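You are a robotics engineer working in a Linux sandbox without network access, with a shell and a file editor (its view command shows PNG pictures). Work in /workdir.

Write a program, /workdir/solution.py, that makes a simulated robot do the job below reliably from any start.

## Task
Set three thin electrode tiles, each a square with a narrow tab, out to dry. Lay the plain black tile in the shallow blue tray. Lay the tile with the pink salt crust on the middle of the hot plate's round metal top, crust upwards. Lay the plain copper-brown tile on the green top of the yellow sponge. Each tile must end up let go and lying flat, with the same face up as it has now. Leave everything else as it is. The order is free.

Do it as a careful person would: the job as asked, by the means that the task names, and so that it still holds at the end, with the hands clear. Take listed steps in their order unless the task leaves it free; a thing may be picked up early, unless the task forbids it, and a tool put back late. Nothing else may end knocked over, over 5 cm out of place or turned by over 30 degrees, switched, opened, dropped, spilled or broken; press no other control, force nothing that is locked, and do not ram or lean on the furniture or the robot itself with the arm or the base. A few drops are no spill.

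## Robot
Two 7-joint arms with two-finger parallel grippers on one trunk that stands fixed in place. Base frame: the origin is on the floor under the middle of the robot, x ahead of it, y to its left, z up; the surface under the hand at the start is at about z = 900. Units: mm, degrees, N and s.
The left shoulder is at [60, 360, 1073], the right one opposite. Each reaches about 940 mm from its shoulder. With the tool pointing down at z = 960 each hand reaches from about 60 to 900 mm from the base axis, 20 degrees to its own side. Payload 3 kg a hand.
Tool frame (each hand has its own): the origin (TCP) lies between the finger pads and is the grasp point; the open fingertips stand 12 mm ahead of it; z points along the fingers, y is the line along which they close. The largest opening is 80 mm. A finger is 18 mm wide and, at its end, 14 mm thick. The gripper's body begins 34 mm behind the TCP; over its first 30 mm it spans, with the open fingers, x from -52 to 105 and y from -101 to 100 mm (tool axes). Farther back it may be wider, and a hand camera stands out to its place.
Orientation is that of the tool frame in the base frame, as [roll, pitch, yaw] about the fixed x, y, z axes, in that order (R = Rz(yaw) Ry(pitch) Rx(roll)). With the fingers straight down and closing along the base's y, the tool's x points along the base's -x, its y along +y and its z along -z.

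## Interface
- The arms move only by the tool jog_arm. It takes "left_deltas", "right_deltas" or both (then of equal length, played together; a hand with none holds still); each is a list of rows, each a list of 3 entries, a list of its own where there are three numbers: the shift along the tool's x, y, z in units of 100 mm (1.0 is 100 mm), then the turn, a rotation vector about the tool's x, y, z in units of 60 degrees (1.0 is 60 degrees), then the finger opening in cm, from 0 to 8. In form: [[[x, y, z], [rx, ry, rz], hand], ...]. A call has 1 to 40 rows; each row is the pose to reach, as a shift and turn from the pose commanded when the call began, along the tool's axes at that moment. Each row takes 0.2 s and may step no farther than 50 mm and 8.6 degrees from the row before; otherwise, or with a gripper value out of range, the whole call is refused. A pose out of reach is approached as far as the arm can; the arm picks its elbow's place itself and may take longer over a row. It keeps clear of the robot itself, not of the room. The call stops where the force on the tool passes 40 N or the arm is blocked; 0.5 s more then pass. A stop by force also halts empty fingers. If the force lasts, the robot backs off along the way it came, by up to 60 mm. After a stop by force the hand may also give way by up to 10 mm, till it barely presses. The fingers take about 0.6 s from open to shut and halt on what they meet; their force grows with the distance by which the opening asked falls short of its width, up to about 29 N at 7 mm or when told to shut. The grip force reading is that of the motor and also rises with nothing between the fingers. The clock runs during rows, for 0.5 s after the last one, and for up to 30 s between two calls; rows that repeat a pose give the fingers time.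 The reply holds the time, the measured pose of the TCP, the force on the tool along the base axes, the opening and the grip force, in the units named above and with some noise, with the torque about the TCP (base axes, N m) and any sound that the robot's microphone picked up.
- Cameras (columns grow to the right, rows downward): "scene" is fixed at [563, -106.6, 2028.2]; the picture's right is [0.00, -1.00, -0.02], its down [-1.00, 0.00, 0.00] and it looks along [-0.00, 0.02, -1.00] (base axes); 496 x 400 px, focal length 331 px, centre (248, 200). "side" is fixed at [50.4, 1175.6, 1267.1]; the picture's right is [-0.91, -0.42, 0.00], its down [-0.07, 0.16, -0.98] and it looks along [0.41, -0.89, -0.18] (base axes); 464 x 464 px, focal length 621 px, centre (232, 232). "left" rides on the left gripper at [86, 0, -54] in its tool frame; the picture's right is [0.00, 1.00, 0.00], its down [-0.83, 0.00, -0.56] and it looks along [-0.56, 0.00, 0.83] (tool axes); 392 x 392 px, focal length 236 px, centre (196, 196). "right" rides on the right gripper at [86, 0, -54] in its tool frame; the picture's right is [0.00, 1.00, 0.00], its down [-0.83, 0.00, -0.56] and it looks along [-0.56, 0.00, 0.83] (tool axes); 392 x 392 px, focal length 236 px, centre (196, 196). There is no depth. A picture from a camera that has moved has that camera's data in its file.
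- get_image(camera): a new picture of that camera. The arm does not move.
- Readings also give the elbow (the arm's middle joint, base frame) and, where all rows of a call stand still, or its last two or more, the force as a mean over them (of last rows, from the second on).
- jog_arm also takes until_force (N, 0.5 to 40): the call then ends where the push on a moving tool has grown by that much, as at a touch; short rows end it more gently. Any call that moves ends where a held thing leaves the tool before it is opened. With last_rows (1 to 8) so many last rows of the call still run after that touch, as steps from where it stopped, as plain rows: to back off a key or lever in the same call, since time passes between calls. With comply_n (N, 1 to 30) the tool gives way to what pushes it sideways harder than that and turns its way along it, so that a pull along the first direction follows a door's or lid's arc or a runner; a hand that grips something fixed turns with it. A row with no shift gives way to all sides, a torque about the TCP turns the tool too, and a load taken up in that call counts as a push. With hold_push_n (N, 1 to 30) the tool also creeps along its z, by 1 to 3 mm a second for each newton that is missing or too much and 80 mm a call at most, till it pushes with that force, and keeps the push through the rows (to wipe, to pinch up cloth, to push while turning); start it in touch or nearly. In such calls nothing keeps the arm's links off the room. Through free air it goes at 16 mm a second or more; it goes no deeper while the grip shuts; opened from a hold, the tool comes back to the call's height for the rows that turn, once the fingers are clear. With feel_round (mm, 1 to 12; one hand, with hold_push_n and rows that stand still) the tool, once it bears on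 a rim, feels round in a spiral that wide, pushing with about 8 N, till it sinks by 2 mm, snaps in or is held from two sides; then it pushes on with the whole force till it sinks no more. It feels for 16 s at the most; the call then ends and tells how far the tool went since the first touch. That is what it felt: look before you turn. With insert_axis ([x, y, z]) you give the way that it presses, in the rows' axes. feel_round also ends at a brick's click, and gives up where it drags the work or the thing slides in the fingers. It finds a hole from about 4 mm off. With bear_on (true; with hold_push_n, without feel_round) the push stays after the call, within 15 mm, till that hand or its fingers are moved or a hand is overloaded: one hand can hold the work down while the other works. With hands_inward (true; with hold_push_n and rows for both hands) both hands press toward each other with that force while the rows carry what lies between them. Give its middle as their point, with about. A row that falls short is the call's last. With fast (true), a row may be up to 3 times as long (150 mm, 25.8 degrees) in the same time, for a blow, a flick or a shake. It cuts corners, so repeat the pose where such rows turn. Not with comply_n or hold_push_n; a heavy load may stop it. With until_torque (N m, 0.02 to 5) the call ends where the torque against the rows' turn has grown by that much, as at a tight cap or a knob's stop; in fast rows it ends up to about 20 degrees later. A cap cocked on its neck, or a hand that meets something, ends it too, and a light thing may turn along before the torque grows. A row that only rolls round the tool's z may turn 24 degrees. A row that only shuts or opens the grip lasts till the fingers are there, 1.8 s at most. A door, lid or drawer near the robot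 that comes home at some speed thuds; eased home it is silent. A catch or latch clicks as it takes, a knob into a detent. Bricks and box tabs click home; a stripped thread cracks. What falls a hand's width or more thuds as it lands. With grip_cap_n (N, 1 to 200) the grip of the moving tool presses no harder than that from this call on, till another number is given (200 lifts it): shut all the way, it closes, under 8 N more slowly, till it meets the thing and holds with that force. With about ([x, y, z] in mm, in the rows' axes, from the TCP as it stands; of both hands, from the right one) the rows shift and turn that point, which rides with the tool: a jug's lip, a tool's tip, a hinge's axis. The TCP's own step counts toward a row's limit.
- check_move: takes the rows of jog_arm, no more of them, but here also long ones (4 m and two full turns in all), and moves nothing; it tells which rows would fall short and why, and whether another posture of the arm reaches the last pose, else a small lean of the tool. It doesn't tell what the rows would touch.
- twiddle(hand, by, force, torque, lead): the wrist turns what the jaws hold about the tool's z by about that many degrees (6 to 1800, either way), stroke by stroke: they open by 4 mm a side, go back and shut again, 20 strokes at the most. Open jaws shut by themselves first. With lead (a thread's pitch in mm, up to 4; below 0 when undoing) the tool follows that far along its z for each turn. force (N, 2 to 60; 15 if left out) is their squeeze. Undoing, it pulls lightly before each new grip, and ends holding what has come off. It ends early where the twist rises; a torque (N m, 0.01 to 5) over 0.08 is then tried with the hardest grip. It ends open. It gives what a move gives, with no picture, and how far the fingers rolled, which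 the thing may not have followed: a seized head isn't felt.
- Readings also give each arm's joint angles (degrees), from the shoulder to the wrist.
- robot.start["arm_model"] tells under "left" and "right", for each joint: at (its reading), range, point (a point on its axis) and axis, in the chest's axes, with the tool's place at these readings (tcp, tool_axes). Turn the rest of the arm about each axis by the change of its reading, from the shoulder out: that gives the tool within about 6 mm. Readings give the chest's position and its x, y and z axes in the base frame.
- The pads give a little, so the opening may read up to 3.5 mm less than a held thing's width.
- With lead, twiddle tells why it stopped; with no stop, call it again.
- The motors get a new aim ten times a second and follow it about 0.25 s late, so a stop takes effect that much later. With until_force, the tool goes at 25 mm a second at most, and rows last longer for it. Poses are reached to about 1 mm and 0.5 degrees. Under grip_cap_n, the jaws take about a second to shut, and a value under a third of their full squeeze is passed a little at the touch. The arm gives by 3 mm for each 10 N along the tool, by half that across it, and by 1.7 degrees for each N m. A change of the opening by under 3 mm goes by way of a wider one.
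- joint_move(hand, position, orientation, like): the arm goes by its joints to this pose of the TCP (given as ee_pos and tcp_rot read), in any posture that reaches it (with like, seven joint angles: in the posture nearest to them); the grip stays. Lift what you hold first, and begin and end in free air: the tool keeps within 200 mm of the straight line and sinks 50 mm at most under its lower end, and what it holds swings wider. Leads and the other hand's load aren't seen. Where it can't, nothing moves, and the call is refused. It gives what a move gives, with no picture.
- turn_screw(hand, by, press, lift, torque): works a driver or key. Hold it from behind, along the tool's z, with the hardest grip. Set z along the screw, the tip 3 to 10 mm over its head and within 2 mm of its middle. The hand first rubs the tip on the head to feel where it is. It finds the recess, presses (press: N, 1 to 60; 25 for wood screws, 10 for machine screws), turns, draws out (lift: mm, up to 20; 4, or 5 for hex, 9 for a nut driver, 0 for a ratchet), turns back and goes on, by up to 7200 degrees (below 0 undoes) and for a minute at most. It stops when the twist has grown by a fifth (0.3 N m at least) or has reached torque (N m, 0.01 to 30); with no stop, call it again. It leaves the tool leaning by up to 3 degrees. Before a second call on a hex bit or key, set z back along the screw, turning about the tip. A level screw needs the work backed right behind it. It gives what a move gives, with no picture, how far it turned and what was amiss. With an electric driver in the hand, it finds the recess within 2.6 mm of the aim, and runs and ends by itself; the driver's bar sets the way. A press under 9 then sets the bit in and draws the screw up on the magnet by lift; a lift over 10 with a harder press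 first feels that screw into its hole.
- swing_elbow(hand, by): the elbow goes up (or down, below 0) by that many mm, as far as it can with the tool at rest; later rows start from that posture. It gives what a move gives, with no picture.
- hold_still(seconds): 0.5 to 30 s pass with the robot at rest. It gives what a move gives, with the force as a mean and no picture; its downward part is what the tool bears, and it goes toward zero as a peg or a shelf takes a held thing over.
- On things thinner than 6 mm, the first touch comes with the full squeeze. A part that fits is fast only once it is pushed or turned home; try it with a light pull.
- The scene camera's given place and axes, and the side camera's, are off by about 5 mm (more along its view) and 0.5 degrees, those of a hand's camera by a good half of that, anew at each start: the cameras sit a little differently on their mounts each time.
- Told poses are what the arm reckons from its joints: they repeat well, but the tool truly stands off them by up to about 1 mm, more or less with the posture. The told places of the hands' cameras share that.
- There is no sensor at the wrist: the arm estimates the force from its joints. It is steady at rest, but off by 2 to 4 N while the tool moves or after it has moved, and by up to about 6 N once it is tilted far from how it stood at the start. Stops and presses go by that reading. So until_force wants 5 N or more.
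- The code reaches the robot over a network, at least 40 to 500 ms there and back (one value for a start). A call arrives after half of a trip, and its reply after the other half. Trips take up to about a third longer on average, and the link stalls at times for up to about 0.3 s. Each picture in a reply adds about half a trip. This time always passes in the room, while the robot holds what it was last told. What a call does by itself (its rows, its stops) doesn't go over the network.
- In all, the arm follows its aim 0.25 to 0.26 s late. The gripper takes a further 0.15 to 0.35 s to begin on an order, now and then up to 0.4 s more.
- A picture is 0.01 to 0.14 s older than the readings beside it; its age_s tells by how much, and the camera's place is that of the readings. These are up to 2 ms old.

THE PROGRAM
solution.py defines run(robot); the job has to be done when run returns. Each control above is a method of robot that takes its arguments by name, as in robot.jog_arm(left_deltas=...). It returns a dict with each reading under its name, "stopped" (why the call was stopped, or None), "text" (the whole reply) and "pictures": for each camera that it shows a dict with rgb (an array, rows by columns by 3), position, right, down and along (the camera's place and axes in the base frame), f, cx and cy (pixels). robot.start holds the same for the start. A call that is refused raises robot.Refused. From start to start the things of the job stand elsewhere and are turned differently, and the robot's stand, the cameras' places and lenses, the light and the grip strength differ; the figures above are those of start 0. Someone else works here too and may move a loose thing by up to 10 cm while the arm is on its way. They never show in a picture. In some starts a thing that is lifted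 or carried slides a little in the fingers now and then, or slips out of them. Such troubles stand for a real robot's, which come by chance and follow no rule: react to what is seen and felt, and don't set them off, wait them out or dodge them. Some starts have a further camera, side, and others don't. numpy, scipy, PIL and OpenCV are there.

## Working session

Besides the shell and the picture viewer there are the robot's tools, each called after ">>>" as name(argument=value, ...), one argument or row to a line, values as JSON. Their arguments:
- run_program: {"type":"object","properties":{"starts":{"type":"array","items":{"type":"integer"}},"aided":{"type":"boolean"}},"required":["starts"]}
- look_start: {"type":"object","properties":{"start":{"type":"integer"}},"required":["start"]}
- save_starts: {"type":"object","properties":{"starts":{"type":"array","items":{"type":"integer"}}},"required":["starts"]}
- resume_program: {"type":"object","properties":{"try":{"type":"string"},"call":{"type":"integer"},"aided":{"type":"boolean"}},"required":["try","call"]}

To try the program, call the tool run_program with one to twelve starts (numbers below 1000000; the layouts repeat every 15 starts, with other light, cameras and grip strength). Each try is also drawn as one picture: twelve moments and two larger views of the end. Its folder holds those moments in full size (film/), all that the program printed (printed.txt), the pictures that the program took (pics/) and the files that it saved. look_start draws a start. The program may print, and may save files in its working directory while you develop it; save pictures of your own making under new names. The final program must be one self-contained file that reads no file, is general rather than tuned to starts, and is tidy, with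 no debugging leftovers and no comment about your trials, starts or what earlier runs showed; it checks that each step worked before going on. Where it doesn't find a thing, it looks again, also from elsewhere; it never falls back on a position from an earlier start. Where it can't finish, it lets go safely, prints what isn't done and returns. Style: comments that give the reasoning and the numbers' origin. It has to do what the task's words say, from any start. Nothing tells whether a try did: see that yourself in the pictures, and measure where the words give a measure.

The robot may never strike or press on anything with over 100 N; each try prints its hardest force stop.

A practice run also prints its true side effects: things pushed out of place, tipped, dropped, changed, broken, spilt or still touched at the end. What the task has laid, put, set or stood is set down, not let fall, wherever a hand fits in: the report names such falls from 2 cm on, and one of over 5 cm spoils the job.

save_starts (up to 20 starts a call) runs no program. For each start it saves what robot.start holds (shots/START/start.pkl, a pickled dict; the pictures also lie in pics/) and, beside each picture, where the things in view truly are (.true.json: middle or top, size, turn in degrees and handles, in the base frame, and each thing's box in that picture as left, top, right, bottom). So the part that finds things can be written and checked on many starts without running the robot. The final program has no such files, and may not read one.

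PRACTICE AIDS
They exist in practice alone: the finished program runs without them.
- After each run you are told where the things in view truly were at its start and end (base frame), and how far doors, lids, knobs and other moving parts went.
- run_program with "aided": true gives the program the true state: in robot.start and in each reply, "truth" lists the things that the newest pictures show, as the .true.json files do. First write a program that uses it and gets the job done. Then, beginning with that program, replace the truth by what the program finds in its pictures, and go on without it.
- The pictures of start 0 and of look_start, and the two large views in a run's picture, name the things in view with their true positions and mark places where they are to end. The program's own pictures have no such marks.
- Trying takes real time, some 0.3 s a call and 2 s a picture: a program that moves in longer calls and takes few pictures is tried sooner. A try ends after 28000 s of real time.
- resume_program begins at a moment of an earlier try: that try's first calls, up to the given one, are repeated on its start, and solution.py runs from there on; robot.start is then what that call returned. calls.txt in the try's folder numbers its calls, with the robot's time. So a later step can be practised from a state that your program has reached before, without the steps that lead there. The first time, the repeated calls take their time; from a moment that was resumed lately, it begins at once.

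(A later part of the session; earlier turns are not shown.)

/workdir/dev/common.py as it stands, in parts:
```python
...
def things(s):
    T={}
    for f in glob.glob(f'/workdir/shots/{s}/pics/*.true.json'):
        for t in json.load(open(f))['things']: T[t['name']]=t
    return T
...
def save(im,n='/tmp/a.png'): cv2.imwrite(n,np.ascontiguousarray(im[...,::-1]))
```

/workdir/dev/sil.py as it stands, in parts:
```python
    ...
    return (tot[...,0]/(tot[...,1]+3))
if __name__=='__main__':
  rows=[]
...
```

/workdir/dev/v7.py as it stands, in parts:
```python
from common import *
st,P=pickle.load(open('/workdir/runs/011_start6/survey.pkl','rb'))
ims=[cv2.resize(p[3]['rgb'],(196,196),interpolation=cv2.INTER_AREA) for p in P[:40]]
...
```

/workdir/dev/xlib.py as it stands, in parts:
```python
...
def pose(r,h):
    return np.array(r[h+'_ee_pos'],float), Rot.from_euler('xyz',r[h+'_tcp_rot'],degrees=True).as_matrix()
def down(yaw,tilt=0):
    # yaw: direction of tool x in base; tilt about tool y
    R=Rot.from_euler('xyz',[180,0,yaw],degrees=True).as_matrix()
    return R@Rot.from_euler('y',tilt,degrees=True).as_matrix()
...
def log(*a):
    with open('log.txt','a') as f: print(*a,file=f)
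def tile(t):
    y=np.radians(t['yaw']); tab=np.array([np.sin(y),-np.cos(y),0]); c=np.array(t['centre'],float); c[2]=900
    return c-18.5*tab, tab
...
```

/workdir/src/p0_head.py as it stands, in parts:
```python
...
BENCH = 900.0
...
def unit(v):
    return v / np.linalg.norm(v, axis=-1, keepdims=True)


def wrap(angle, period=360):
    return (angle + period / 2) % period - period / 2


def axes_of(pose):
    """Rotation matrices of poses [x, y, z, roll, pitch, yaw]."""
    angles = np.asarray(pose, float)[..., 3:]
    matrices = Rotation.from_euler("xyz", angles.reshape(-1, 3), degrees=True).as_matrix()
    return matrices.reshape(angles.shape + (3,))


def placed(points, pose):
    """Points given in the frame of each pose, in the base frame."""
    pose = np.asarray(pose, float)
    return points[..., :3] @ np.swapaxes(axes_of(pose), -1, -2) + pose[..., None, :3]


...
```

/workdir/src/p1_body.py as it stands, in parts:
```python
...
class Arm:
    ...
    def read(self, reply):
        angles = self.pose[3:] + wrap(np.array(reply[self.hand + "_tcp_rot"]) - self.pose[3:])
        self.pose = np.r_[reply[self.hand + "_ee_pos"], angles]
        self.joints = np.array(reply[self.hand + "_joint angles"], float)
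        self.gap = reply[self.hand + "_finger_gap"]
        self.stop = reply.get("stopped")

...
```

View /tmp/a.png

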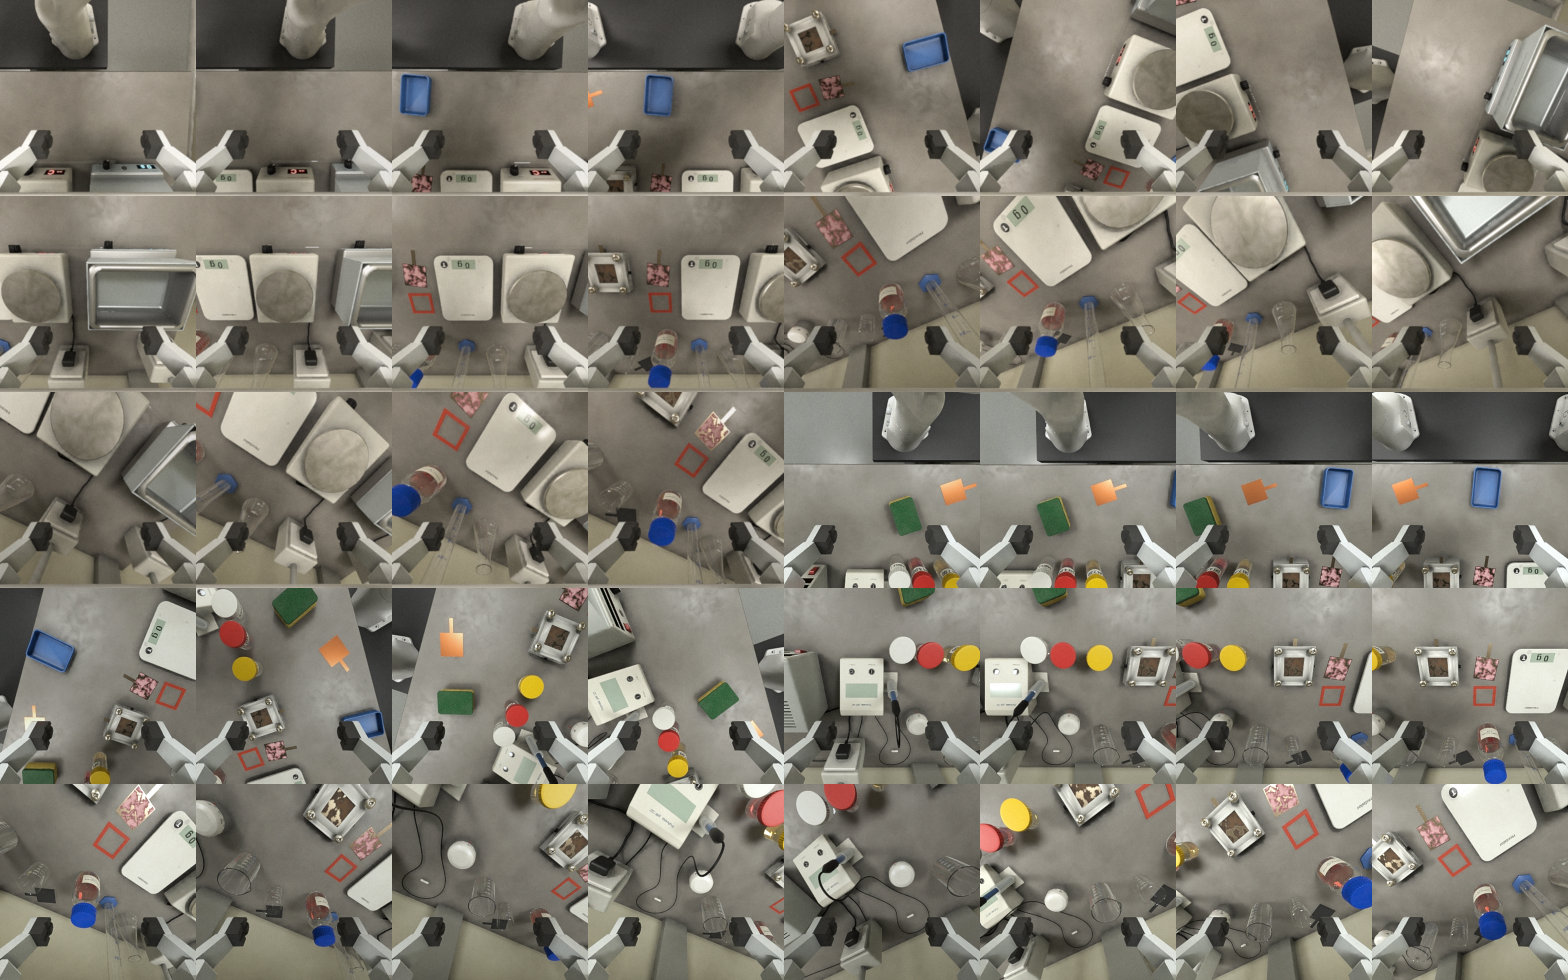

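```bash
cd /workdir/src; cat > p2_view.py <<'E'


class View:
    def __init__(self, picture, hidden=()):
        self.rgb = picture["rgb"]
        self.lens = np.array([[picture["f"], 0, picture["cx"] - 0.5],
                              [0, picture["f"], picture["cy"] - 0.5], [0, 0, 1]])
        axes = np.array([picture[k] for k in ("right", "down", "along")], float)
        self.told = np.array(picture["position"], float), Rotation.from_matrix(axes).as_matrix()
        self.correct(np.zeros(6))
        self.clear = np.zeros(self.rgb.shape[:2], np.uint8)
        self.clear[2:-2, 2:-2] = 1
        for points in hidden:
            pixels = self.project(points).round().astype(np.int32)
            cv2.fillConvexPoly(self.clear, cv2.convexHull(pixels), 0)

    def correct(self, mount):
        position, axes = self.told
        self.position = position + mount[:3] @ axes
        self.axes = Rotation.from_rotvec(mount[3:], degrees=True).as_matrix() @ axes
        self.matrix = self.lens @ np.c_[self.axes, -self.axes @ self.position]

    def project(self, points):
        matrix = self.matrix.astype(points.dtype)
        q = points @ matrix[:, :3].T + matrix[:, 3]
        return q[..., :2] / np.maximum(q[..., 2:], 1)

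    def rays(self, pixels):
        return unit(np.c_[pixels, np.ones(len(pixels))] @ np.linalg.inv(self.matrix[:, :3]).T)

    def onto(self, image, grid, z):
        """An image of this view laid onto a grid (rows along x) in the level plane at z."""
        plane = [[0, grid.cell, grid.x], [grid.cell, 0, grid.y], [0, 0, z], [0, 0, 1]]
        return cv2.warpPerspective(image, self.matrix @ plane, grid.shape[::-1],
                                   flags=cv2.INTER_LINEAR | cv2.WARP_INVERSE_MAP)


@dataclass
class Grid:
    x: float
    y: float
    cell: float
    shape: tuple

    def index(self, points):
        return (points[..., :2] - [self.x, self.y]) / self.cell

    def places(self):
        return np.moveaxis(np.indices(self.shape), 0, -1) * self.cell + [self.x, self.y]


def sample(image, pixels):
    """Bilinear look-up at any array of pixels; zero outside the image."""
    flat = pixels.reshape(-1, 2).astype(np.float32)
    padded = np.r_[flat, np.zeros((-len(flat) % 4096, 2), np.float32)].reshape(-1, 4096, 2)
    values = cv2.remap(image, padded, None, cv2.INTER_LINEAR)
    return values.reshape(-1, *image.shape[2:])[:len(flat)].reshape(pixels.shape[:-1] + image.shape[2:])


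def finger_shapes(pose, gap):
    """Corner points of the two fingers, a little enlarged, to blank them in a picture."""
    return [placed(np.array([(x, side * (gap / 2 + y), z) for x in (-14, 14)
                             for y, z in ((-4, 16), (19, 16), (-4, -22), (34, -34))]), pose)
            for side in (-1, 1)]


def calibrate(views):
    sift = cv2.SIFT_create(600, contrastThreshold=0.015)
    marks = []
    for view in views:
        keys, descriptions = sift.detectAndCompute(cv2.cvtColor(view.rgb, cv2.COLOR_RGB2GRAY), view.clear)
        marks.append((np.array([k.pt for k in keys]) - 0.25, descriptions))
    pairs = []
    for i, j in combinations(range(len(views)), 2):
        if min(len(marks[i][0]), len(marks[j][0])) < 2:
            continue
        matches = [(a.queryIdx, a.trainIdx) for a, b in cv2.BFMatcher().knnMatch(marks[i][1], marks[j][1], 2)
                   if a.distance < 0.7 * b.distance]
        if len(matches) >= 6:
            first, second = np.transpose(matches)
            pairs.append((views[i], views[j], marks[i][0][first], marks[j][0][second]))

    def misses(mount):
        for view in views:
            view.correct(mount)
        gaps = [unit(np.cross(a.rays(u), b.rays(v))) @ (a.position - b.position) for a, b, u, v in pairs]
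        return np.concatenate(gaps + [mount / [3, 3, 3, 0.3, 0.3, 0.3]])

    mount = np.zeros(6)
    for scale in (3, 0.5):
        mount = least_squares(misses, mount, loss="cauchy", f_scale=scale).x
    r = misses(mount); print(len(r), np.median(np.abs(misses(mount * 0))).round(2), np.median(np.abs(misses(mount))).round(2), mount.round(2))
    return mount
E
cat > ../dev/load.py <<'E'
import sys,pickle,glob,time,numpy as np,cv2
sys.path.insert(0,'/workdir/dev')
from common import off,things,save
import types
def lib(*parts):
    m=types.ModuleType('S'); sys.modules['S']=m
    fs=sorted(glob.glob('/workdir/src/p*.py'))
    for f in fs: exec(compile(open(f).read(),f,'exec'),m.__dict__)
    return m
S=lib()
def survey(s,cal=True):
    f=sorted(glob.glob(f'/workdir/runs/*_start{s}/survey.pkl'))[-1]
    st,P=pickle.load(open(f,'rb')); V={h:[S.View(p[3],S.finger_shapes(p[1],p[2])) for p in P if p[0]==h] for h in S.HANDS}
    if cal:
        import os
        c=f.replace('/workdir/runs/','/tmp/cal_').replace('/survey','')
        if os.path.exists(c): M=pickle.load(open(c,'rb'))
        else: M={h:S.calibrate(V[h]) for h in V}; pickle.dump(M,open(c,'wb'))
        for h in V:
            for v in V[h]: v.correct(M[h])
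    return st,V['left']+V['right'],S.View([p for p in P if p[0]=='scene'][0][3])
E
cd ../dev; cat > c1.py <<'E'
from load import *
for s in (1,6,14,0,11,7):
    t=time.time(); st,V,sc=survey(s); print(s,time.time()-t)
    for a in (V[:20:2],V[1:20:2]): S.calibrate(a)
v=V[10]; im=v.rgb.copy(); im[v.clear==0]//=2; save(im)
E
python c1.py
```

```text
3301 1.63 0.46 [-1.69 -1.   -0.95 -0.03 -0.04  0.03]
1985 5.4 1.8 [ 3.76 -0.08  2.08  0.26 -0.12  0.04]
1 2.8943583965301514
610 1.64 0.4 [-2.29 -1.82 -0.15  0.03 -0.12  0.05]
711 1.27 0.5 [-1.4  -1.74 -0.06  0.06 -0.01  0.01]
2409 3.05 1.2 [ 1.19  1.72 -2.34  0.11 -0.16  0.09]
3179 2.83 2.13 [ 0.6  -0.45 -2.67 -0.04 -0.06  0.14]
6 3.5366361141204834
436 3.05 0.97 [ 1.81  2.48 -2.98  0.06 -0.06  0.1 ]
564 5.87 5.35 [ 0.9   1.58 -2.26  0.12 -0.22  0.06]
3603 3.94 0.5 [-5.59  2.06 -1.19 -0.23 -0.04  0.18]
2266 7.28 7.12 [-0.35 -1.2   2.05  0.15  0.1  -0.04]
14 2.8146092891693115
661 4.38 0.42 [-5.81  3.79 -3.27 -0.41 -0.12  0.19]
917 3.82 0.52 [-7.57  2.72 -1.8  -0.28 -0.34  0.15]
3655 1.31 0.88 [ 0.62 -0.7   3.05  0.02  0.26  0.11]
2394 4.18 3.48 [-1.39 -1.24 -2.81 -0.11 -0.23  0.08]
0 3.3434998989105225
783 1.67 1.31 [ 0.03 -1.25  2.75  0.09  0.16  0.09]
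723 1.58 0.86 [-0.11 -1.2   3.7   0.11  0.15  0.1 ]
4262 1.59 0.43 [ 1.66  0.01  0.65  0.   -0.1   0.1 ]
1543 7.99 5.54 [-2.59  0.63  0.02 -0.21  0.36 -0.12]
11 2.6315805912017822
870 1.81 0.42 [ 1.81  0.03  0.84 -0.02 -0.06  0.11]
941 1.66 0.46 [ 1.89 -0.83  1.09  0.11 -0.05  0.09]
4769 2.58 0.54 [ 1.04  2.55  6.65 -0.34 -0.17  0.16]
1711 5.28 2.82 [ 1.06  1.95 -2.19  0.17 -0.33 -0.43]
7 3.656322717666626
961 2.79 0.69 [ 1.46  2.79  6.49 -0.34 -0.12  0.19]
1064 2.31 0.54 [ 1.58  2.24  6.74 -0.32 -0.06  0.15]
```

View /tmp/a.png

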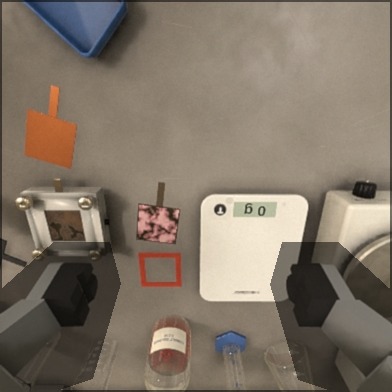

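```bash
cd /workdir/src; python - <<'E'
s=open('p2_view.py').read()
a=s.index('def calibrate'); s=s[:a]+'''def calibrate(views):
    sift = cv2.SIFT_create(900, contrastThreshold=0.012)
    marks = [sift.detectAndCompute(cv2.cvtColor(v.rgb, cv2.COLOR_RGB2GRAY), v.clear) for v in views]
    # OpenCV's SIFT gives its points a quarter pixel too far right and down.
    marks = [(v, np.array([k.pt for k in keys]) - 0.25, looks)
             for v, (keys, looks) in zip(views, marks) if len(keys) > 1]
    pairs = []
    for (a, u, a_looks), (b, v, b_looks) in combinations(marks, 2):
        matches = [(m.queryIdx, m.trainIdx) for m, rival in cv2.BFMatcher().knnMatch(a_looks, b_looks, 2)
                   if m.distance < 0.75 * rival.distance]
        if len(matches) < 6:
            continue
        u, v = u[np.array(matches)[:, 0]], v[np.array(matches)[:, 1]]
        points = cv2.triangulatePoints(a.matrix, b.matrix, u.T, v.T)
        points = (points[:3] / points[3]).T
        good = (np.abs(points[:, 2] - BENCH - 40) < 65) & (np.linalg.norm(a.project(points) - u, axis=1) < 8)
        if good.sum() >= 6:
            pairs.append((a, b, u[good], v[good]))

    def misses(mount):
        for view in views:
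            view.correct(mount)
        gaps = [unit(np.cross(a.rays(u), b.rays(v))) @ (a.position - b.position) for a, b, u, v in pairs]
        return np.concatenate(gaps + [mount / [3, 3, 3, 0.3, 0.3, 0.3]])

    mount = np.zeros(6)
    for scale in (3, 0.7):
        mount = least_squares(misses, mount, loss="cauchy", f_scale=scale).x
    r = misses(mount); print(len(r), np.median(np.abs(misses(mount * 0))).round(2), np.median(np.abs(misses(mount))).round(2), mount.round(2))
    return mount
'''
open('p2_view.py','w').write(s)
E
rm /tmp/cal_*; cd ../dev; sed -i 's/for a in (V\[:20:2\],V\[1:20:2\])/for a in (V[20::2],V[21::2])/' c1.py; python c1.py
```

```text
2836 1.14 0.31 [-1.67 -1.12 -0.86 -0.02 -0.04  0.03]
1433 2.65 0.54 [ 3.71  0.27  1.65  0.22 -0.11  0.05]
1 2.6417922973632812
216 3.85 0.73 [ 3.83  0.88  1.29  0.17 -0.06  0.07]
267 3.48 0.4 [4.34 0.49 1.46 0.17 0.   0.08]
1778 1.44 0.42 [ 1.07  1.89 -2.45  0.09 -0.18  0.08]
2106 1.16 0.4 [ 0.8  -0.48 -2.62 -0.04 -0.03  0.15]
6 2.3874447345733643
385 0.91 0.3 [ 0.38 -0.48 -1.61 -0.08 -0.12  0.13]
500 0.96 0.32 [ 0.92 -1.13 -1.7  -0.04 -0.01  0.17]
2932 2.71 0.34 [-6.08  2.2  -1.17 -0.26 -0.11  0.17]
1306 1.13 0.67 [-0.32 -1.44  2.26  0.18  0.11 -0.02]
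14 2.623638153076172
262 1.1 0.63 [-0.12 -2.09  2.8   0.28  0.13 -0.05]
224 1.14 0.66 [-0.47 -1.46  2.18  0.19  0.09 -0.  ]
2598 0.7 0.37 [ 0.48 -0.83  3.22  0.04  0.24  0.11]
1292 1.11 0.5 [-1.86 -1.38 -2.8  -0.06 -0.3   0.07]
0 2.056288957595825
276 1.5 0.33 [-2.44 -0.48 -2.85 -0.06 -0.35  0.1 ]
221 1.24 0.57 [-3.69  1.51 -8.72 -0.03 -0.48 -0.02]
3940 1.19 0.32 [ 1.76 -0.12  0.74  0.02 -0.08  0.1 ]
803 2.93 0.71 [-2.74  0.95  0.19 -0.27  0.34 -0.11]
11 2.268049478530884
190 4.28 0.79 [-3.33  1.98  0.5  -0.34  0.24 -0.01]
130 3.72 0.6 [-2.9   3.09 -4.32 -0.03  0.45  0.  ]
3899 1.69 0.35 [ 1.09  2.46  6.62 -0.32 -0.16  0.16]
1018 2.27 0.66 [ 2.85  1.99 -2.21  0.14 -0.05 -0.36]
7 2.5259947776794434
206 3.54 0.55 [ 3.35  1.1  -0.58  0.07  0.06 -0.5 ]
151 2.83 0.79 [ 3.08  3.69 -1.02 -0.08 -0.01 -0.19]
```

```bash
cd /workdir/dev; cat > c2.py <<'E'
from load import *
rows=[]
for s in (1,6,14,0,11,7):
    st,V,sc=survey(s); T=things(s); row=[]
    for n,z in (('graphite electrode',903),('copper electrode',901),('salt-crusted titanium electrode',901),('parts tray',922),('sponge',932),('hot plate',980)):
        t=T[n]; c=np.array(t.get('top',t.get('centre')),float) if n!='hot plate' else np.array([730,400,980])+off(s); g=S.Grid(c[0]-65,c[1]-65,1.5,(87,87))
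        vs=[v for v in V if v.onto(v.clear,g,z)[20:-20,20:-20].mean()>.97]; vs=[vs[i] for i in np.linspace(0,len(vs)-1,3).astype(int)]
        row+=[v.onto(v.rgb,g,z) for v in vs]
    rows.append(np.hstack(row))
save(np.vstack(rows))
E
python c2.py
```

```text
(no output)
```

View /tmp/a.png

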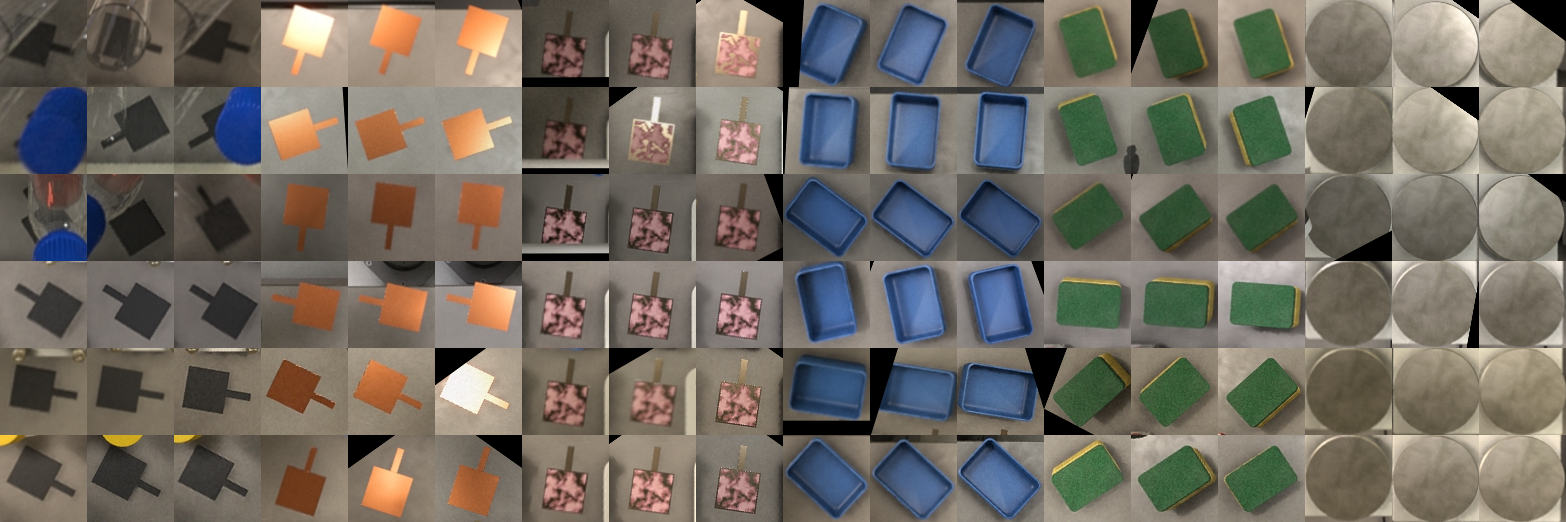

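```bash
cd /workdir/dev; cat > c3.py <<'E'
from load import *
from xlib import tile
D={}
for s in (1,6,14,0,11,7):
    st,V,sc=survey(s); T=things(s); o=off(s)
    P={'gr':tile(T['graphite electrode'])[0],'cu':tile(T['copper electrode'])[0],'salt':tile(T['salt-crusted titanium electrode'])[0],'tray':np.array(T['parts tray']['centre']),'sp':np.array(T['sponge']['centre'])+[0,0,16],'hot':o+[730,400,980],'cellel':o+[685,-40,922],'bench':o+[590,250,900],'bench2':o+[1030,-60,900],'scale':o+[750,225,918]}
    for vs in (V[:20],V[20:]):
      white=np.median(np.concatenate([v.rgb[v.clear>0][::50] for v in vs]),0); print(s,white,end='; ')
      for v in vs:
        for k,c in P.items():
            g=S.Grid(c[0]-16,c[1]-16,2,(17,17))
            if v.onto(v.clear,g,c[2]).min()<1: continue
            x=np.log((v.onto(v.rgb,g,c[2]).reshape(-1,3).mean(0)+4)/(white+4)); D.setdefault(k,[]).append([x[0]-x[1],x[2]-x[1],x.mean()])
print()
for k,a in D.items(): print(k.ljust(7),len(a),' | '.join(' '.join('%5.2f'%x for x in np.percentile(c,[0,5,25,50,75,95,100])) for c in np.array(a).T))
E
python c3.py
```

```text
1 [126. 117. 106.]; 1 [141. 126. 109.]; 6 [128. 120. 108.]; 6 [131. 127. 115.]; 14 [100.  94.  88.]; 14 [110.  99.  89.]; 0 [149. 141. 133.]; 0 [146. 138. 134.]; 11 [123. 113.  96.]; 11 [141. 129. 111.]; 7 [142. 128. 112.]; 7 [136. 127. 114.]; 
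tray    46 -0.53 -0.47 -0.43 -0.36 -0.34 -0.28 -0.23 |  0.34  0.38  0.41  0.43  0.47  0.50  0.53 | -0.34 -0.29 -0.14 -0.09 -0.03  0.12  0.16
bench   74 -0.02 -0.02 -0.01  0.00  0.01  0.02  0.02 | -0.05 -0.03 -0.01 -0.01  0.00  0.01  0.02 | -0.43 -0.21  0.00  0.07  0.15  0.23  0.33
salt    89  0.21  0.22  0.24  0.25  0.26  0.28  0.29 |  0.01  0.02  0.04  0.05  0.06  0.07  0.08 | -0.50 -0.24 -0.03  0.05  0.10  0.21  0.33
cu      52 -0.11  0.02  0.37  0.45  0.49  0.52  0.53 | -0.57 -0.53 -0.48 -0.44 -0.37 -0.14  0.12 | -0.77 -0.67 -0.39 -0.11  0.14  0.49  0.65
cellel  88  0.08  0.10  0.12  0.13  0.14  0.15  0.16 | -0.21 -0.17 -0.15 -0.14 -0.13 -0.11 -0.09 | -1.16 -0.81 -0.65 -0.58 -0.46 -0.21  0.03
scale   61 -0.05 -0.05 -0.04 -0.03 -0.03 -0.02 -0.02 | -0.00 -0.00  0.01  0.02  0.03  0.04  0.06 |  0.29  0.33  0.45  0.54  0.59  0.66  0.73
hot     31 -0.03 -0.02 -0.02 -0.01 -0.00  0.01  0.02 | -0.11 -0.10 -0.06 -0.04 -0.03 -0.01 -0.00 | -0.44 -0.36 -0.17 -0.03  0.17  0.34  0.52
bench2  57 -0.16 -0.02 -0.01 -0.00 -0.00  0.01  0.01 | -0.03 -0.02 -0.02 -0.01  0.00  0.01  0.32 | -0.43 -0.37 -0.24 -0.15 -0.03  0.05  0.06
gr      65 -1.00 -0.09 -0.04 -0.03 -0.02 -0.02  0.08 | -0.61 -0.00  0.02  0.04  0.05  0.17  0.96 | -1.14 -1.06 -0.92 -0.84 -0.76 -0.57 -0.23
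sp      33 -0.57 -0.57 -0.56 -0.55 -0.53 -0.48 -0.44 | -0.36 -0.36 -0.35 -0.34 -0.33 -0.31 -0.28 | -0.81 -0.72 -0.62 -0.58 -0.54 -0.43 -0.40
```

```bash
cd /workdir/dev; cat > c4.py <<'E'
from load import *
st,V,sc=survey(0); T=things(0); t=T['parts tray']; pose=np.r_[t['centre'][:2],900,0,0,t['yaw']]
from common import ortho
row=[]
for v in V:
    c=v.project(pose[:3]); 
    if not(70<c[0]<320 and 60<c[1]<250): continue
    k=4; im=cv2.resize(cv2.getRectSubPix(v.rgb,(130,130),tuple(np.round(c))),None,fx=k,fy=k,interpolation=cv2.INTER_CUBIC)
    for z,col in((22,(255,0,0)),(0,(255,255,0))):
        pts=np.array([(x,y,z) for x in np.linspace(-45,45,7) for y in(-37.5,37.5)]+[(x,y,z) for x in(-55,55) for y in np.linspace(-27,27,5)])
        for p in v.project(S.placed(pts,pose)): cv2.circle(im,tuple(np.round((p-np.round(c)+64.5+.5)*k-.5).astype(int)),1,col,-1)
    row.append(im)
print(len(row)); save(np.hstack(row[:3]))
E
python c4.py
```

```text
5
```

View /tmp/a.png

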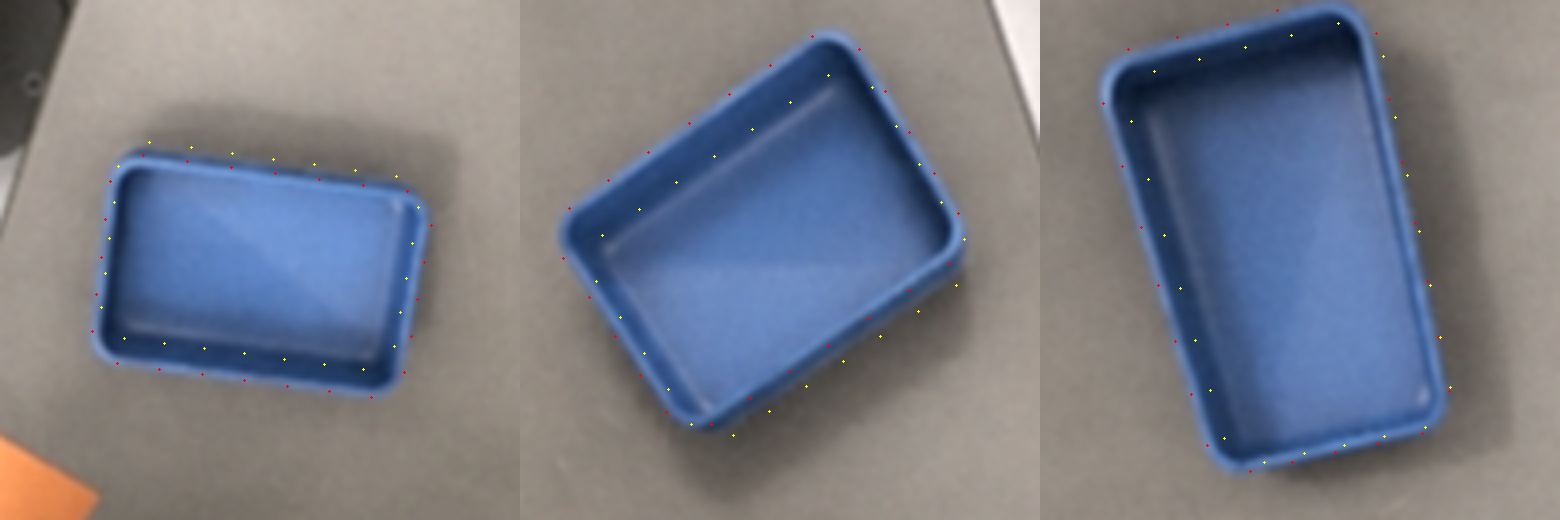

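```bash
cd /workdir/src; cat > p3_find.py <<'E'


def polygon(corners, margin):
    """Points and outward normals along the sides of a counter-clockwise polygon, off its corners."""
    corners, samples = np.array(corners, float), []
    for a, b in zip(corners, np.roll(corners, -1, 0)):
        length, along = np.linalg.norm(b - a), unit(b - a)
        for s in np.linspace(margin, length - margin, round(length / 4)):
            samples.append((*(a + s * along), along[1], -along[0]))
    return np.array(samples)


def oblong(length, width):
    return [(x * length / 2, y * width / 2) for x, y in ((1, -1), (1, 1), (-1, 1), (-1, -1))]


@dataclass(eq=False)
class Thing:
    name: str
    corners: list
    outline: np.ndarray
    height: float
    colour: callable
    period: int = 360


def tile(name, thickness, colour):
    corners = [(31, -31), (31, -5), (68, -5), (68, 5), (31, 5), (31, 31), (-31, 31), (-31, -31)]
    return Thing(name, corners, polygon(corners, 3), thickness, colour)


RING = np.array([(np.cos(a), np.sin(a)) for a in np.radians(np.arange(0, 360, 6))])
BLACK = tile("black tile", 3, lambda r, b, v: (v < -0.3) & (np.abs(r) < 0.16) & (np.abs(b) < 0.2))
SALT = tile("salt tile", 1, lambda r, b, v: (r > 0.1) & (r < 0.5) & (b > -0.09) & (b < 0.2))
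COPPER = tile("copper tile", 1, lambda r, b, v: ((r > 0.25) & (b < -0.2) & (b > -0.9))
              | ((v > 0.15) & (r - b > 0.2)) | (v > 9))
TRAY = Thing("blue tray", oblong(110, 75), polygon(oblong(110, 75), 11), 22,
             lambda r, b, v: (r < -0.1) & (b > 0.18), 180)
SPONGE = Thing("sponge", oblong(90, 60), polygon(oblong(90, 60), 8), 32,
               lambda r, b, v: (r < -0.25) & (b < -0.12), 180)
PLATE = Thing("hot plate", 60 * RING, np.c_[60 * RING, RING], 80,
              lambda r, b, v: (np.abs(r) < 0.15) & (np.abs(b) < 0.2), 1)


def colours(view, thing):
    """Where the view shows the thing's colour, judged against the bench's grey."""
    smooth = cv2.GaussianBlur(view.rgb.astype(np.float32), (0, 0), 1.5)
    red, green, blue = np.moveaxis(np.log((smooth + 4) / (view.grey + 4)), -1, 0)
    value = np.where(smooth[..., :2].min(-1) > 240, 10, (red + green + blue) / 3)
    return thing.colour(red - green, blue - green, value)


def edges(view):
    image = cv2.GaussianBlur(np.sqrt(view.rgb.astype(np.float32) + 8), (0, 0), 0.7)
    image = image @ np.float32([[1, 1, 1], [1, -1, 0], [0.5, 0.5, -1]]).T
    slope = cv2.Sobel(image, -1, 1, 0) + 1j * cv2.Sobel(image, -1, 0, 1)
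    doubled = ndimage.gaussian_filter((slope ** 2).sum(-1), 0.8)
    power = ndimage.gaussian_filter((np.abs(slope) ** 2).sum(-1), 0.8)
    doubled /= power + 2 * np.median(power)
    rows, columns = np.indices(power.shape)
    across = np.exp(0.5j * np.angle(doubled))
    lines = np.stack([across.real, across.imag, -across.real * columns - across.imag * rows], -1)
    normal = lines @ view.matrix[:, :2] @ [1, 1j]
    level = np.abs(doubled) * np.exp(2j * np.angle(normal))
    x, y, w = view.matrix[:, 2]
    upright = -(doubled * np.exp(-2j * np.angle(x - columns * w + 1j * (y - rows * w)))).real
    return np.float32(np.stack([level.real, level.imag, upright], -1) * view.clear[..., None])


def flat(x, y, z, yaw):
    return np.array([x, y, z, 0, 0, yaw], float)


def search(thing, views, grid, top):
    """The best match of the thing's outline and colour in a level plane: its score and pose."""
    total = np.zeros((*grid.shape, 4), np.float32)
    for view in views:
        layers = np.dstack([view.edges[..., :2], colours(view, thing) * view.clear, view.clear])
        total += view.onto(layers, grid, top)
    mean = total[..., :3] / (total[..., 3:] + 0.15 * len(views) ** 0.5)
    tint = cv2.blur(mean[..., 2], (round(48 / grid.cell),) * 2)
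    lines = cv2.GaussianBlur(mean[..., :2], (0, 0), 0.6)
    half = int(72 / grid.cell)
    best = 0, None
    for yaw in range(0, thing.period, 4):
        points, normals = (thing.outline[:, ::2] + 1j * thing.outline[:, 1::2]).T * np.exp(1j * np.radians(yaw))
        kernel = np.zeros((2 * half + 1,) * 2, np.complex64)
        cells = np.round([points.real / grid.cell, points.imag / grid.cell]).astype(int) + half
        np.add.at(kernel, tuple(cells), normals ** 2 / len(points))
        score = np.minimum(1, tint / 0.6) * sum(
            cv2.filter2D(lines[..., i], -1, part, borderType=cv2.BORDER_CONSTANT)
            for i, part in enumerate((kernel.real, kernel.imag)))
        if score.max() > best[0]:
            i, j = np.unravel_index(score.argmax(), score.shape)
            best = score.max(), flat(grid.x + i * grid.cell, grid.y + j * grid.cell, top, yaw)
    return best


def trace(thing, view, pose, reach):
    """Edge points found near the outline: which of its points they belong to, and their rays."""
    points, normals = thing.outline[:, :2], thing.outline[:, 2:]
    offsets = np.arange(-reach - 2, reach + 2.1, 0.25)
    probes = np.pad(points[:, None] + offsets[:, None] * normals[:, None], ((0, 0), (0, 0), (0, 1)))
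    eye = (view.position - pose[:3]) @ axes_of(pose)
    facing = ((eye[:2] - points) * normals).sum(1) / eye[2]
    if thing.height < 5:
        probes[facing > 0, :, 2] = -thing.height
    pixels = view.project(placed(probes, pose))
    profile = np.log(sample(view.rgb.astype(np.float32), pixels) + 12)
    if thing is TRAY:
        profile = profile[..., 2:] - profile[..., :1]
    pixel_size = np.linalg.norm(eye) / view.lens[0, 0]
    slope = np.linalg.norm(ndimage.gaussian_filter1d(profile, max(2, 2.5 * pixel_size), 1, 1), axis=-1)
    peak = (slope * np.exp(-(offsets / (1.3 * reach)) ** 2)).argmax(1)
    index = np.arange(len(points))
    seen = (sample(view.clear, pixels).min(1) > 0) & ((facing < 0.1) | (thing not in (TRAY, SPONGE)))
    good = seen & (np.abs(offsets[peak]) < reach) & (slope[index, peak] * 4 * max(1, pixel_size) > 0.025)
    return index[good], probes[good, 0, 2], view.rays(pixels[index, peak][good]), seen.sum()


def refine(thing, views, pose, free=(0, 1, 5)):
    """Fit the free entries of the pose to the edges; gives it and the share of outline confirmed."""
    pose, free = pose.copy(), list(free)

    def misses(values, traces):
        pose[free] = values
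        axes, gaps = axes_of(pose), []
        for view, (index, depth, rays, _) in zip(views, traces):
            eye, rays = (view.position - pose[:3]) @ axes, rays @ axes
            hits = eye[:2] + rays[:, :2] * ((depth - eye[2]) / rays[:, 2])[:, None]
            gaps.append(((hits - thing.outline[index, :2]) * thing.outline[index, 2:]).sum(1))
        return np.concatenate(gaps)

    for reach in (5, 3, 2):
        traces = [trace(thing, view, pose, reach) for view in views]
        if sum(len(t[0]) for t in traces) < 12:
            return pose, 0
        fit = least_squares(misses, pose[free], args=(traces,), loss="cauchy", f_scale=reach / 5)
        gaps = misses(fit.x, traces)
    return pose, np.sum(np.abs(gaps) < 1) / sum(t[3] for t in traces)
E
cd ../dev; python - <<'E'
s=open('load.py').read()
s=s.replace("    return st,","""    for h in V:
        grey=np.median(np.concatenate([v.rgb[v.clear>0][::50] for v in V[h]]),0)
        for v in V[h]: v.grey=grey; v.edges=S.edges(v)
    return st,""")
s+='''
def true_pose(T,th,s=None):
    n={S.BLACK:'graphite electrode',S.SALT:'salt-crusted titanium electrode',S.COPPER:'copper electrode',S.TRAY:'parts tray',S.SPONGE:'sponge',S.PLATE:'hot plate'}[th]
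    t=T.get(n); 
    if th is S.PLATE: return S.flat(*(off(s)+[730,400,980]),0)
    c=np.array(t['centre'],float)
    if th is S.SPONGE: k=np.array(t['corners']); d=k[2]-k[1]; d2=k[1]-k[0]; d=max(d,d2,key=lambda d:np.hypot(*d[:2])); return S.flat(c[0],c[1],932,np.degrees(np.arctan2(d[1],d[0])))
    if th is S.TRAY: return S.flat(c[0],c[1],922,t['yaw'])
    y=t['yaw']-90; return S.flat(c[0]-18.5*np.cos(np.radians(y)),c[1]-18.5*np.sin(np.radians(y)),900+th.height,y)
'''
open('load.py','w').write(s)
E
cat > c5.py <<'E'
from load import *
G=S.Grid(150,-660,2.5,(400,530))
for s in (1,6,14,0,11,7):
    st,V,sc=survey(s); T=things(s)
    for th in (S.BLACK,S.SALT,S.COPPER,S.TRAY,S.SPONGE,S.PLATE):
        t=time.time(); sc,p=S.search(th,V,G,900+th.height); t=time.time()-t; tp=true_pose(T,th,s)
        per=[(v,)+S.refine(th,[v],p) for v in V if S.sample(v.clear,v.project(S.placed(np.pad(th.outline[:,:2],((0,0),(0,1))),p))).mean()>.9]
        vs=[v for v,q,f in per if f>.6]
        q,f=S.refine(th,vs,p) if vs else (p,0); qz,_=S.refine(th,vs,q,(0,1,2,5))
        e=lambda q:np.r_[(q-tp)[:3],S.wrap(q[5]-tp[5],th.period)].round(1)
        print(s,th.name.ljust(12),'%.2f'%sc,e(p),e(q),'%.2f z%.1f'%(f,e(qz)[2]),len(vs),len(per),'sd',np.std([x[1][[0,1,5]] for x in per if x[2]>.6],0).round(1),'%.1fs'%t)
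E
python c5.py
```

```text
1 black tile   0.58 [-3.4 -0.2  0.  -2. ] [-2.4 -0.3  0.  -0.7] 0.82 z-2.0 11 11 sd [1.3 1.2 0.7] 2.4s
1 salt tile    0.59 [-0.3  0.6  0.   0. ] [ 0.1 -0.4  0.   0.1] 0.81 z-0.4 10 10 sd [0.9 0.2 0.2] 2.3s
1 copper tile  0.71 [-0.   0.5  0.  -1. ] [-1.7 -0.1  0.   0.3] 0.98 z-0.1 5 5 sd [0.3 0.3 0.3] 2.3s
1 blue tray    0.76 [ 2.5  0.   0.  -1. ] [ 1.8 -1.3  0.  -0.9] 1.00 z-1.9 5 5 sd [1.  1.2 0.3] 1.3s
1 sponge       0.70 [ 0.   1.   0.  -1.6] [-1.3 -1.7  0.   0.6] 0.89 z2.4 3 3 sd [1.  0.1 0.1] 1.4s
1 hot plate    0.35 [-5.  0.  0.  0.] [-4.9 -0.4  0.   0.2] 0.62 z9.6 1 4 sd [0. 0. 0.] 0.5s
6 black tile   0.58 [-3.   0.3  0.   1. ] [-0.3  1.   0.  -0.1] 0.90 z0.4 8 8 sd [0.7 0.8 0.2] 2.3s
6 salt tile    0.59 [-0.3  0.6  0.   0. ] [-1.2  1.1  0.   0.1] 0.78 z1.8 15 15 sd [0.7 1.  0.2] 2.3s
6 copper tile  0.70 [-0.5  0.5  0.  -1. ] [-0.6  1.7  0.  -0.3] 0.99 z1.4 6 6 sd [0.4 0.6 0.2] 2.3s
6 blue tray    0.78 [-1. -1.  0.  1.] [ 0.3 -0.7  0.   0. ] 0.96 z-2.6 6 6 sd [1.1 0.8 0.3] 1.3s
6 sponge       0.65 [ 0.5  2.   0.  -2.8] [2.2 0.1 0.  0. ] 0.58 z4.1 4 4 sd [1.3 2.1 0. ] 1.3s
6 hot plate    0.35 [-7.5  2.5  0.   0. ] [-7.5  2.5  0.   0. ] 0.00 z0.0 0 4 sd nan 0.5s
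14 black tile   0.54 [-0.7 -1.8  0.   0. ] [ 0.1 -1.   0.   0.6] 0.85 z-0.8 7 7 sd [1.5 0.6 0.9] 2.2s
14 salt tile    0.62 [-0.3  0.6  0.   0. ] [ 0.6 -0.7  0.   0. ] 0.78 z-0.5 11 11 sd [1.  0.3 0.2] 2.1s
14 copper tile  0.73 [0.3 0.4 0.  0. ] [-0.  -0.3  0.   0.2] 0.93 z-2.9 3 3 sd [1.  0.4 0.1] 2.2s
14 blue tray    0.80 [-0.5 -2.5  0.  -1. ] [ 1.2 -1.1  0.  -0.1] 1.00 z-6.8 3 3 sd [0.8 0.4 0.1] 1.3s
14 sponge       0.65 [-2.5  0.5  0.  -0.6] [-2.6  0.2  0.   0.2] 0.71 z8.7 2 3 sd [0.  0.1 0.2] 1.3s
14 hot plate    0.34 [  7.5 -12.5   0.    0. ] [  7.5 -12.5   0.    0. ] 0.00 z0.0 0 2 sd nan 0.5s
0 black tile   0.80 [-1.8  1.3  0.   2. ] [1.2 2.7 0.  0.4] 0.89 z1.1 10 10 sd [1.1 1.5 0.1] 2.2s
0 salt tile    0.61 [-0.3 -0.4  0.   0. ] [-0.9 -0.8  0.   0.1] 0.63 z-1.3 11 11 sd [0.2 2.1 0.2] 2.2s
0 copper tile  0.69 [ 0.2  1.4  0.  -2. ] [-0.5  0.2  0.  -0. ] 0.84 z2.1 4 4 sd [0.8 1.4 0.1] 2.2s
0 blue tray    0.83 [-1.  -0.5  0.   0. ] [-0.2 -0.1  0.   0.2] 0.93 z-2.6 7 7 sd [1.3 1.3 0.3] 1.2s
0 sponge       0.66 [ 1.   2.   0.  -1.5] [ 2.7 -0.7  0.   0.6] 0.92 z1.6 3 3 sd [0.3 0.4 0.1] 1.2s
0 hot plate    0.42 [ 0. -5.  0.  0.] [ 0. -5.  0.  0.] 0.00 z0.0 0 3 sd nan 0.4s
11 black tile   0.78 [-0.8  1.2  0.   0. ] [0.5 0.6 0.  0.3] 0.91 z-1.8 10 10 sd [0.6 0.8 0.1] 2.2s
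11 salt tile    0.61 [-0.3  0.6  0.   0. ] [-0.3  1.4  0.  -0.2] 0.75 z-1.2 14 14 sd [0.6 0.7 0.2] 2.2s
11 copper tile  0.70 [ 0.6 -1.4  0.   0. ] [ 0.8 -0.2  0.   0.2] 0.99 z-0.8 11 11 sd [0.3 0.3 0.2] 2.2s
11 blue tray    0.82 [ 1.  0.  0. -1.] [-0.5  1.   0.  -0.6] 0.97 z-2.2 9 9 sd [0.7 1.5 0.4] 1.3s
11 sponge       0.57 [-1.   1.5  0.   0.6] [ 0.2 -1.7  0.   0.2] 0.65 z3.8 5 5 sd [0.9 1.5 0.1] 1.3s
11 hot plate    0.38 [ -7.5 -12.5   0.    0. ] [ -7.5 -12.5   0.    0. ] 0.00 z0.0 0 3 sd nan 0.4s
7 black tile   0.69 [-0.8  0.8  0.  -2. ] [-0.3 -0.8  0.   0. ] 0.92 z0.4 10 10 sd [0.3 0.9 0.1] 2.1s
7 salt tile    0.64 [-0.3  0.6  0.   0. ] [0.2 0.  0.  0. ] 0.74 z-1.4 14 14 sd [0.5 0.8 0.1] 2.1s
7 copper tile  0.75 [ 0.4 -0.3  0.   2. ] [ 0.7 -1.   0.   0.1] 0.95 z-0.9 12 12 sd [0.6 0.7 0.2] 2.2s
7 blue tray    0.78 [1.5 0.5 0.  1. ] [ 1.2 -0.7  0.   0.6] 0.99 z-1.5 3 3 sd [0.8 0.4 0.2] 1.3s
7 sponge       0.58 [ 0.  -0.5  0.   0.3] [-0.6 -3.4  0.  -0.1] 0.79 z4.8 3 3 sd [2.  1.7 0.2] 1.3s
7 hot plate    0.36 [ 2.5 -7.5  0.   0. ] [ 2.5 -7.5  0.   0. ] 0.00 z0.0 0 3 sd nan 0.5s
numpy/_core/_methods.py:222: RuntimeWarning: Degrees of freedom <= 0 for slice
  ret = _var(a, axis=axis, dtype=dtype, out=out, ddof=ddof,
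numpy/_core/_methods.py:180: RuntimeWarning: invalid value encountered in divide
  arrmean = um.true_divide(arrmean, div, out=arrmean,
numpy/_core/_methods.py:214: RuntimeWarning: invalid value encountered in scalar divide
  ret = ret.dtype.type(ret / rcount)
```

```bash
cd /workdir/dev; cat > c6.py <<'E'
from load import *
import warnings; warnings.simplefilter('ignore')
for s in (1,6,14,0):
    st,V,sc=survey(s); T=things(s); tp=true_pose(T,S.PLATE,s); G=S.Grid(tp[0]-120,tp[1]-120,1.5,(160,160)); o=''
    for r in (64,65,66,67,68,69):
        th=S.Thing('',r*S.RING,np.c_[r*S.RING,S.RING],80,S.PLATE.colour,1); sc,p=S.search(th,V,G,980); o+=' r%d %.2f %s'%(r,sc,(p-tp)[:2])
    print(s,o); o=''
    tp=true_pose(T,S.SPONGE,s); G=S.Grid(tp[0]-120,tp[1]-120,1.5,(160,160))
    for l,w in ((90,60),(92,62),(94,62),(95,64),(90,64),(95,65),(96,60)):
        th=S.Thing('',S.oblong(l,w),S.polygon(S.oblong(l,w),8),32,S.SPONGE.colour,180); sc,p=S.search(th,V,G,932); o+=' %dx%d %.2f'%(l,w,sc)
    print(o)
E
python c6.py
```

```text
1  r64 0.71 [ 1.5 -1.5] r65 0.71 [ 1.5 -1.5] r66 0.69 [ 1.5 -1.5] r67 0.65 [ 1.5 -3. ] r68 0.63 [ 3.  -4.5] r69 0.61 [ 3. -6.]
 90x60 0.74 92x62 0.79 94x62 0.79 95x64 0.80 90x64 0.77 95x65 0.79 96x60 0.76
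6  r64 0.69 [-1.5  0. ] r65 0.71 [-1.5  0. ] r66 0.70 [-1.5  0. ] r67 0.68 [-1.5 -1.5] r68 0.65 [-1.5 -3. ] r69 0.62 [-1.5 -4.5]
 90x60 0.70 92x62 0.77 94x62 0.78 95x64 0.79 90x64 0.76 95x65 0.79 96x60 0.73
14  r64 0.66 [ 0.  -1.5] r65 0.67 [ 0.  -1.5] r66 0.66 [ 0. -3.] r67 0.64 [-1.5 -3. ] r68 0.63 [ 0. -6.] r69 0.61 [ 0. -6.]
 90x60 0.72 92x62 0.76 94x62 0.77 95x64 0.77 90x64 0.75 95x65 0.76 96x60 0.74
0  r64 0.66 [-1.5 -1.5] r65 0.66 [-3.  -1.5] r66 0.65 [-3.  -1.5] r67 0.64 [-4.5 -1.5] r68 0.63 [-6. -3.] r69 0.62 [-7.5 -3. ]
 90x60 0.71 92x62 0.78 94x62 0.78 95x64 0.80 90x64 0.78 95x65 0.80 96x60 0.72
```

```bash
cd /workdir/src; sed -i 's/60 \* RING/65 * RING/g; s/oblong(90, 60)/oblong(94, 63)/g' p3_find.py; cat > p4_map.py <<'E'


AREA = Grid(140, -700, 2, (510, 700))
LEVELS = np.arange(BENCH - 9, BENCH + 215, 3)


def texture(view):
    """Per pixel: the brightness slope along the base's x and y and the local contrast, normalised."""
    grey = np.sqrt(view.rgb.astype(np.float32).mean(-1) + 8)
    smooth = cv2.GaussianBlur(grey, (0, 0), 1.0)
    du, dv = cv2.Sobel(smooth, -1, 1, 0) / 8, cv2.Sobel(smooth, -1, 0, 1) / 8
    rows, columns = np.indices(grey.shape)
    slope = np.hypot(du, dv)
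    normal = np.stack([du, dv, -du * columns - dv * rows], -1) @ view.matrix[:, :2]
    normal *= (slope / (np.linalg.norm(normal, axis=-1) + 1e-9))[..., None]
    layers = np.dstack([normal, 0.7 * (smooth - cv2.GaussianBlur(grey, (0, 0), 2.2))])
    power = cv2.GaussianBlur((layers ** 2).sum(-1), (0, 0), 1.0)
    noise = np.median(power)
    layers /= np.sqrt(power + 3 * noise)[..., None]
    sharp = (slope ** 2 > 10 * noise) & (slope >= 0.8 * cv2.dilate(slope, np.ones((3, 3))))
    sharp &= cv2.erode(view.clear, np.ones((7, 7))) > 0
    return np.float32(np.dstack([layers, np.ones_like(grey)]) * view.clear[..., None]), sharp


def edge_cloud(views):
    layers, sharp = zip(*map(texture, views))
    pixels = [np.argwhere(s)[:, ::-1] for s in sharp]
    source = np.concatenate([np.full(len(p), i) for i, p in enumerate(pixels)])
    own = np.concatenate([l[s][:, :3] for l, s in zip(layers, sharp)])
    rays = np.concatenate([v.rays(p) for v, p in zip(views, pixels)])
    eyes = np.array([v.position for v in views])[source]
    slants = rays / np.minimum(rays[:, 2:], -0.05)
    scores = []
    for z in LEVELS:
        total = sum(view.onto(l, AREA, z) for view, l in zip(views, layers))
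        votes = sample(total, AREA.index(eyes + slants * (z - eyes[:, 2:]))[:, ::-1])
        scores.append((votes[:, :3] * unit(own)).sum(1) / (votes[:, 3] + 3))
    scores = np.array(scores)
    best, score = scores.argmax(0), scores.max(0)
    rival = np.where(np.abs(np.arange(len(LEVELS))[:, None] - best) > 4, scores, 0).max(0)
    points = eyes + slants * (LEVELS[best][:, None] - eyes[:, 2:])
    return points, score, rival, source
E
cd ../dev; cat > c7.py <<'E'
from load import *
for s in (1,6,14,0,11,7):
    st,V,sc=survey(s); t=time.time(); C=S.edge_cloud(V); print(s,len(C[0]),time.time()-t); pickle.dump(C,open(f'/tmp/cloud{s}.pkl','wb'))
E
python c7.py; cat > c8.py <<'E'
from load import *
from scipy.spatial import cKDTree
def show(P,s):
    H=np.zeros(S.AREA.shape); ij=np.round(S.AREA.index(P)).astype(int); ok=((ij>=0)&(ij<S.AREA.shape)).all(1); np.maximum.at(H,tuple(ij[ok].T),P[ok,2]-885)
    im=cv2.applyColorMap(np.uint8(np.clip(H*1.15,0,255)),cv2.COLORMAP_TURBO)[...,::-1].copy(); im[H==0]=255; return im[::-1,::-1]
if __name__=='__main__':
  ims=[]
  for s in (1,6,14,0):
    P,sc,rv,src=pickle.load(open(f'/tmp/cloud{s}.pkl','rb')); k=(sc>.42)&(rv<.8*sc); P,src=P[k],src[k]
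    d,I=cKDTree(P*[1,1,.7]).query(P*[1,1,.7],24,distance_upper_bound=3.5); n=np.sort(np.r_[src,-1][I],1); n=((np.diff(n,axis=1)>0).sum(1)+(n[:,0]>=0))
    ims.append(show(P[n>=3],s))
  save(np.vstack([np.hstack(ims[:2]),np.hstack(ims[2:])]))
E
python c8.py
```

```text
1 334455 11.625739336013794
6 313997 10.855412483215332
14 332592 10.788729190826416
0 311874 11.402241945266724
11 295557 12.05988097190857
7 303064 12.475852489471436
```

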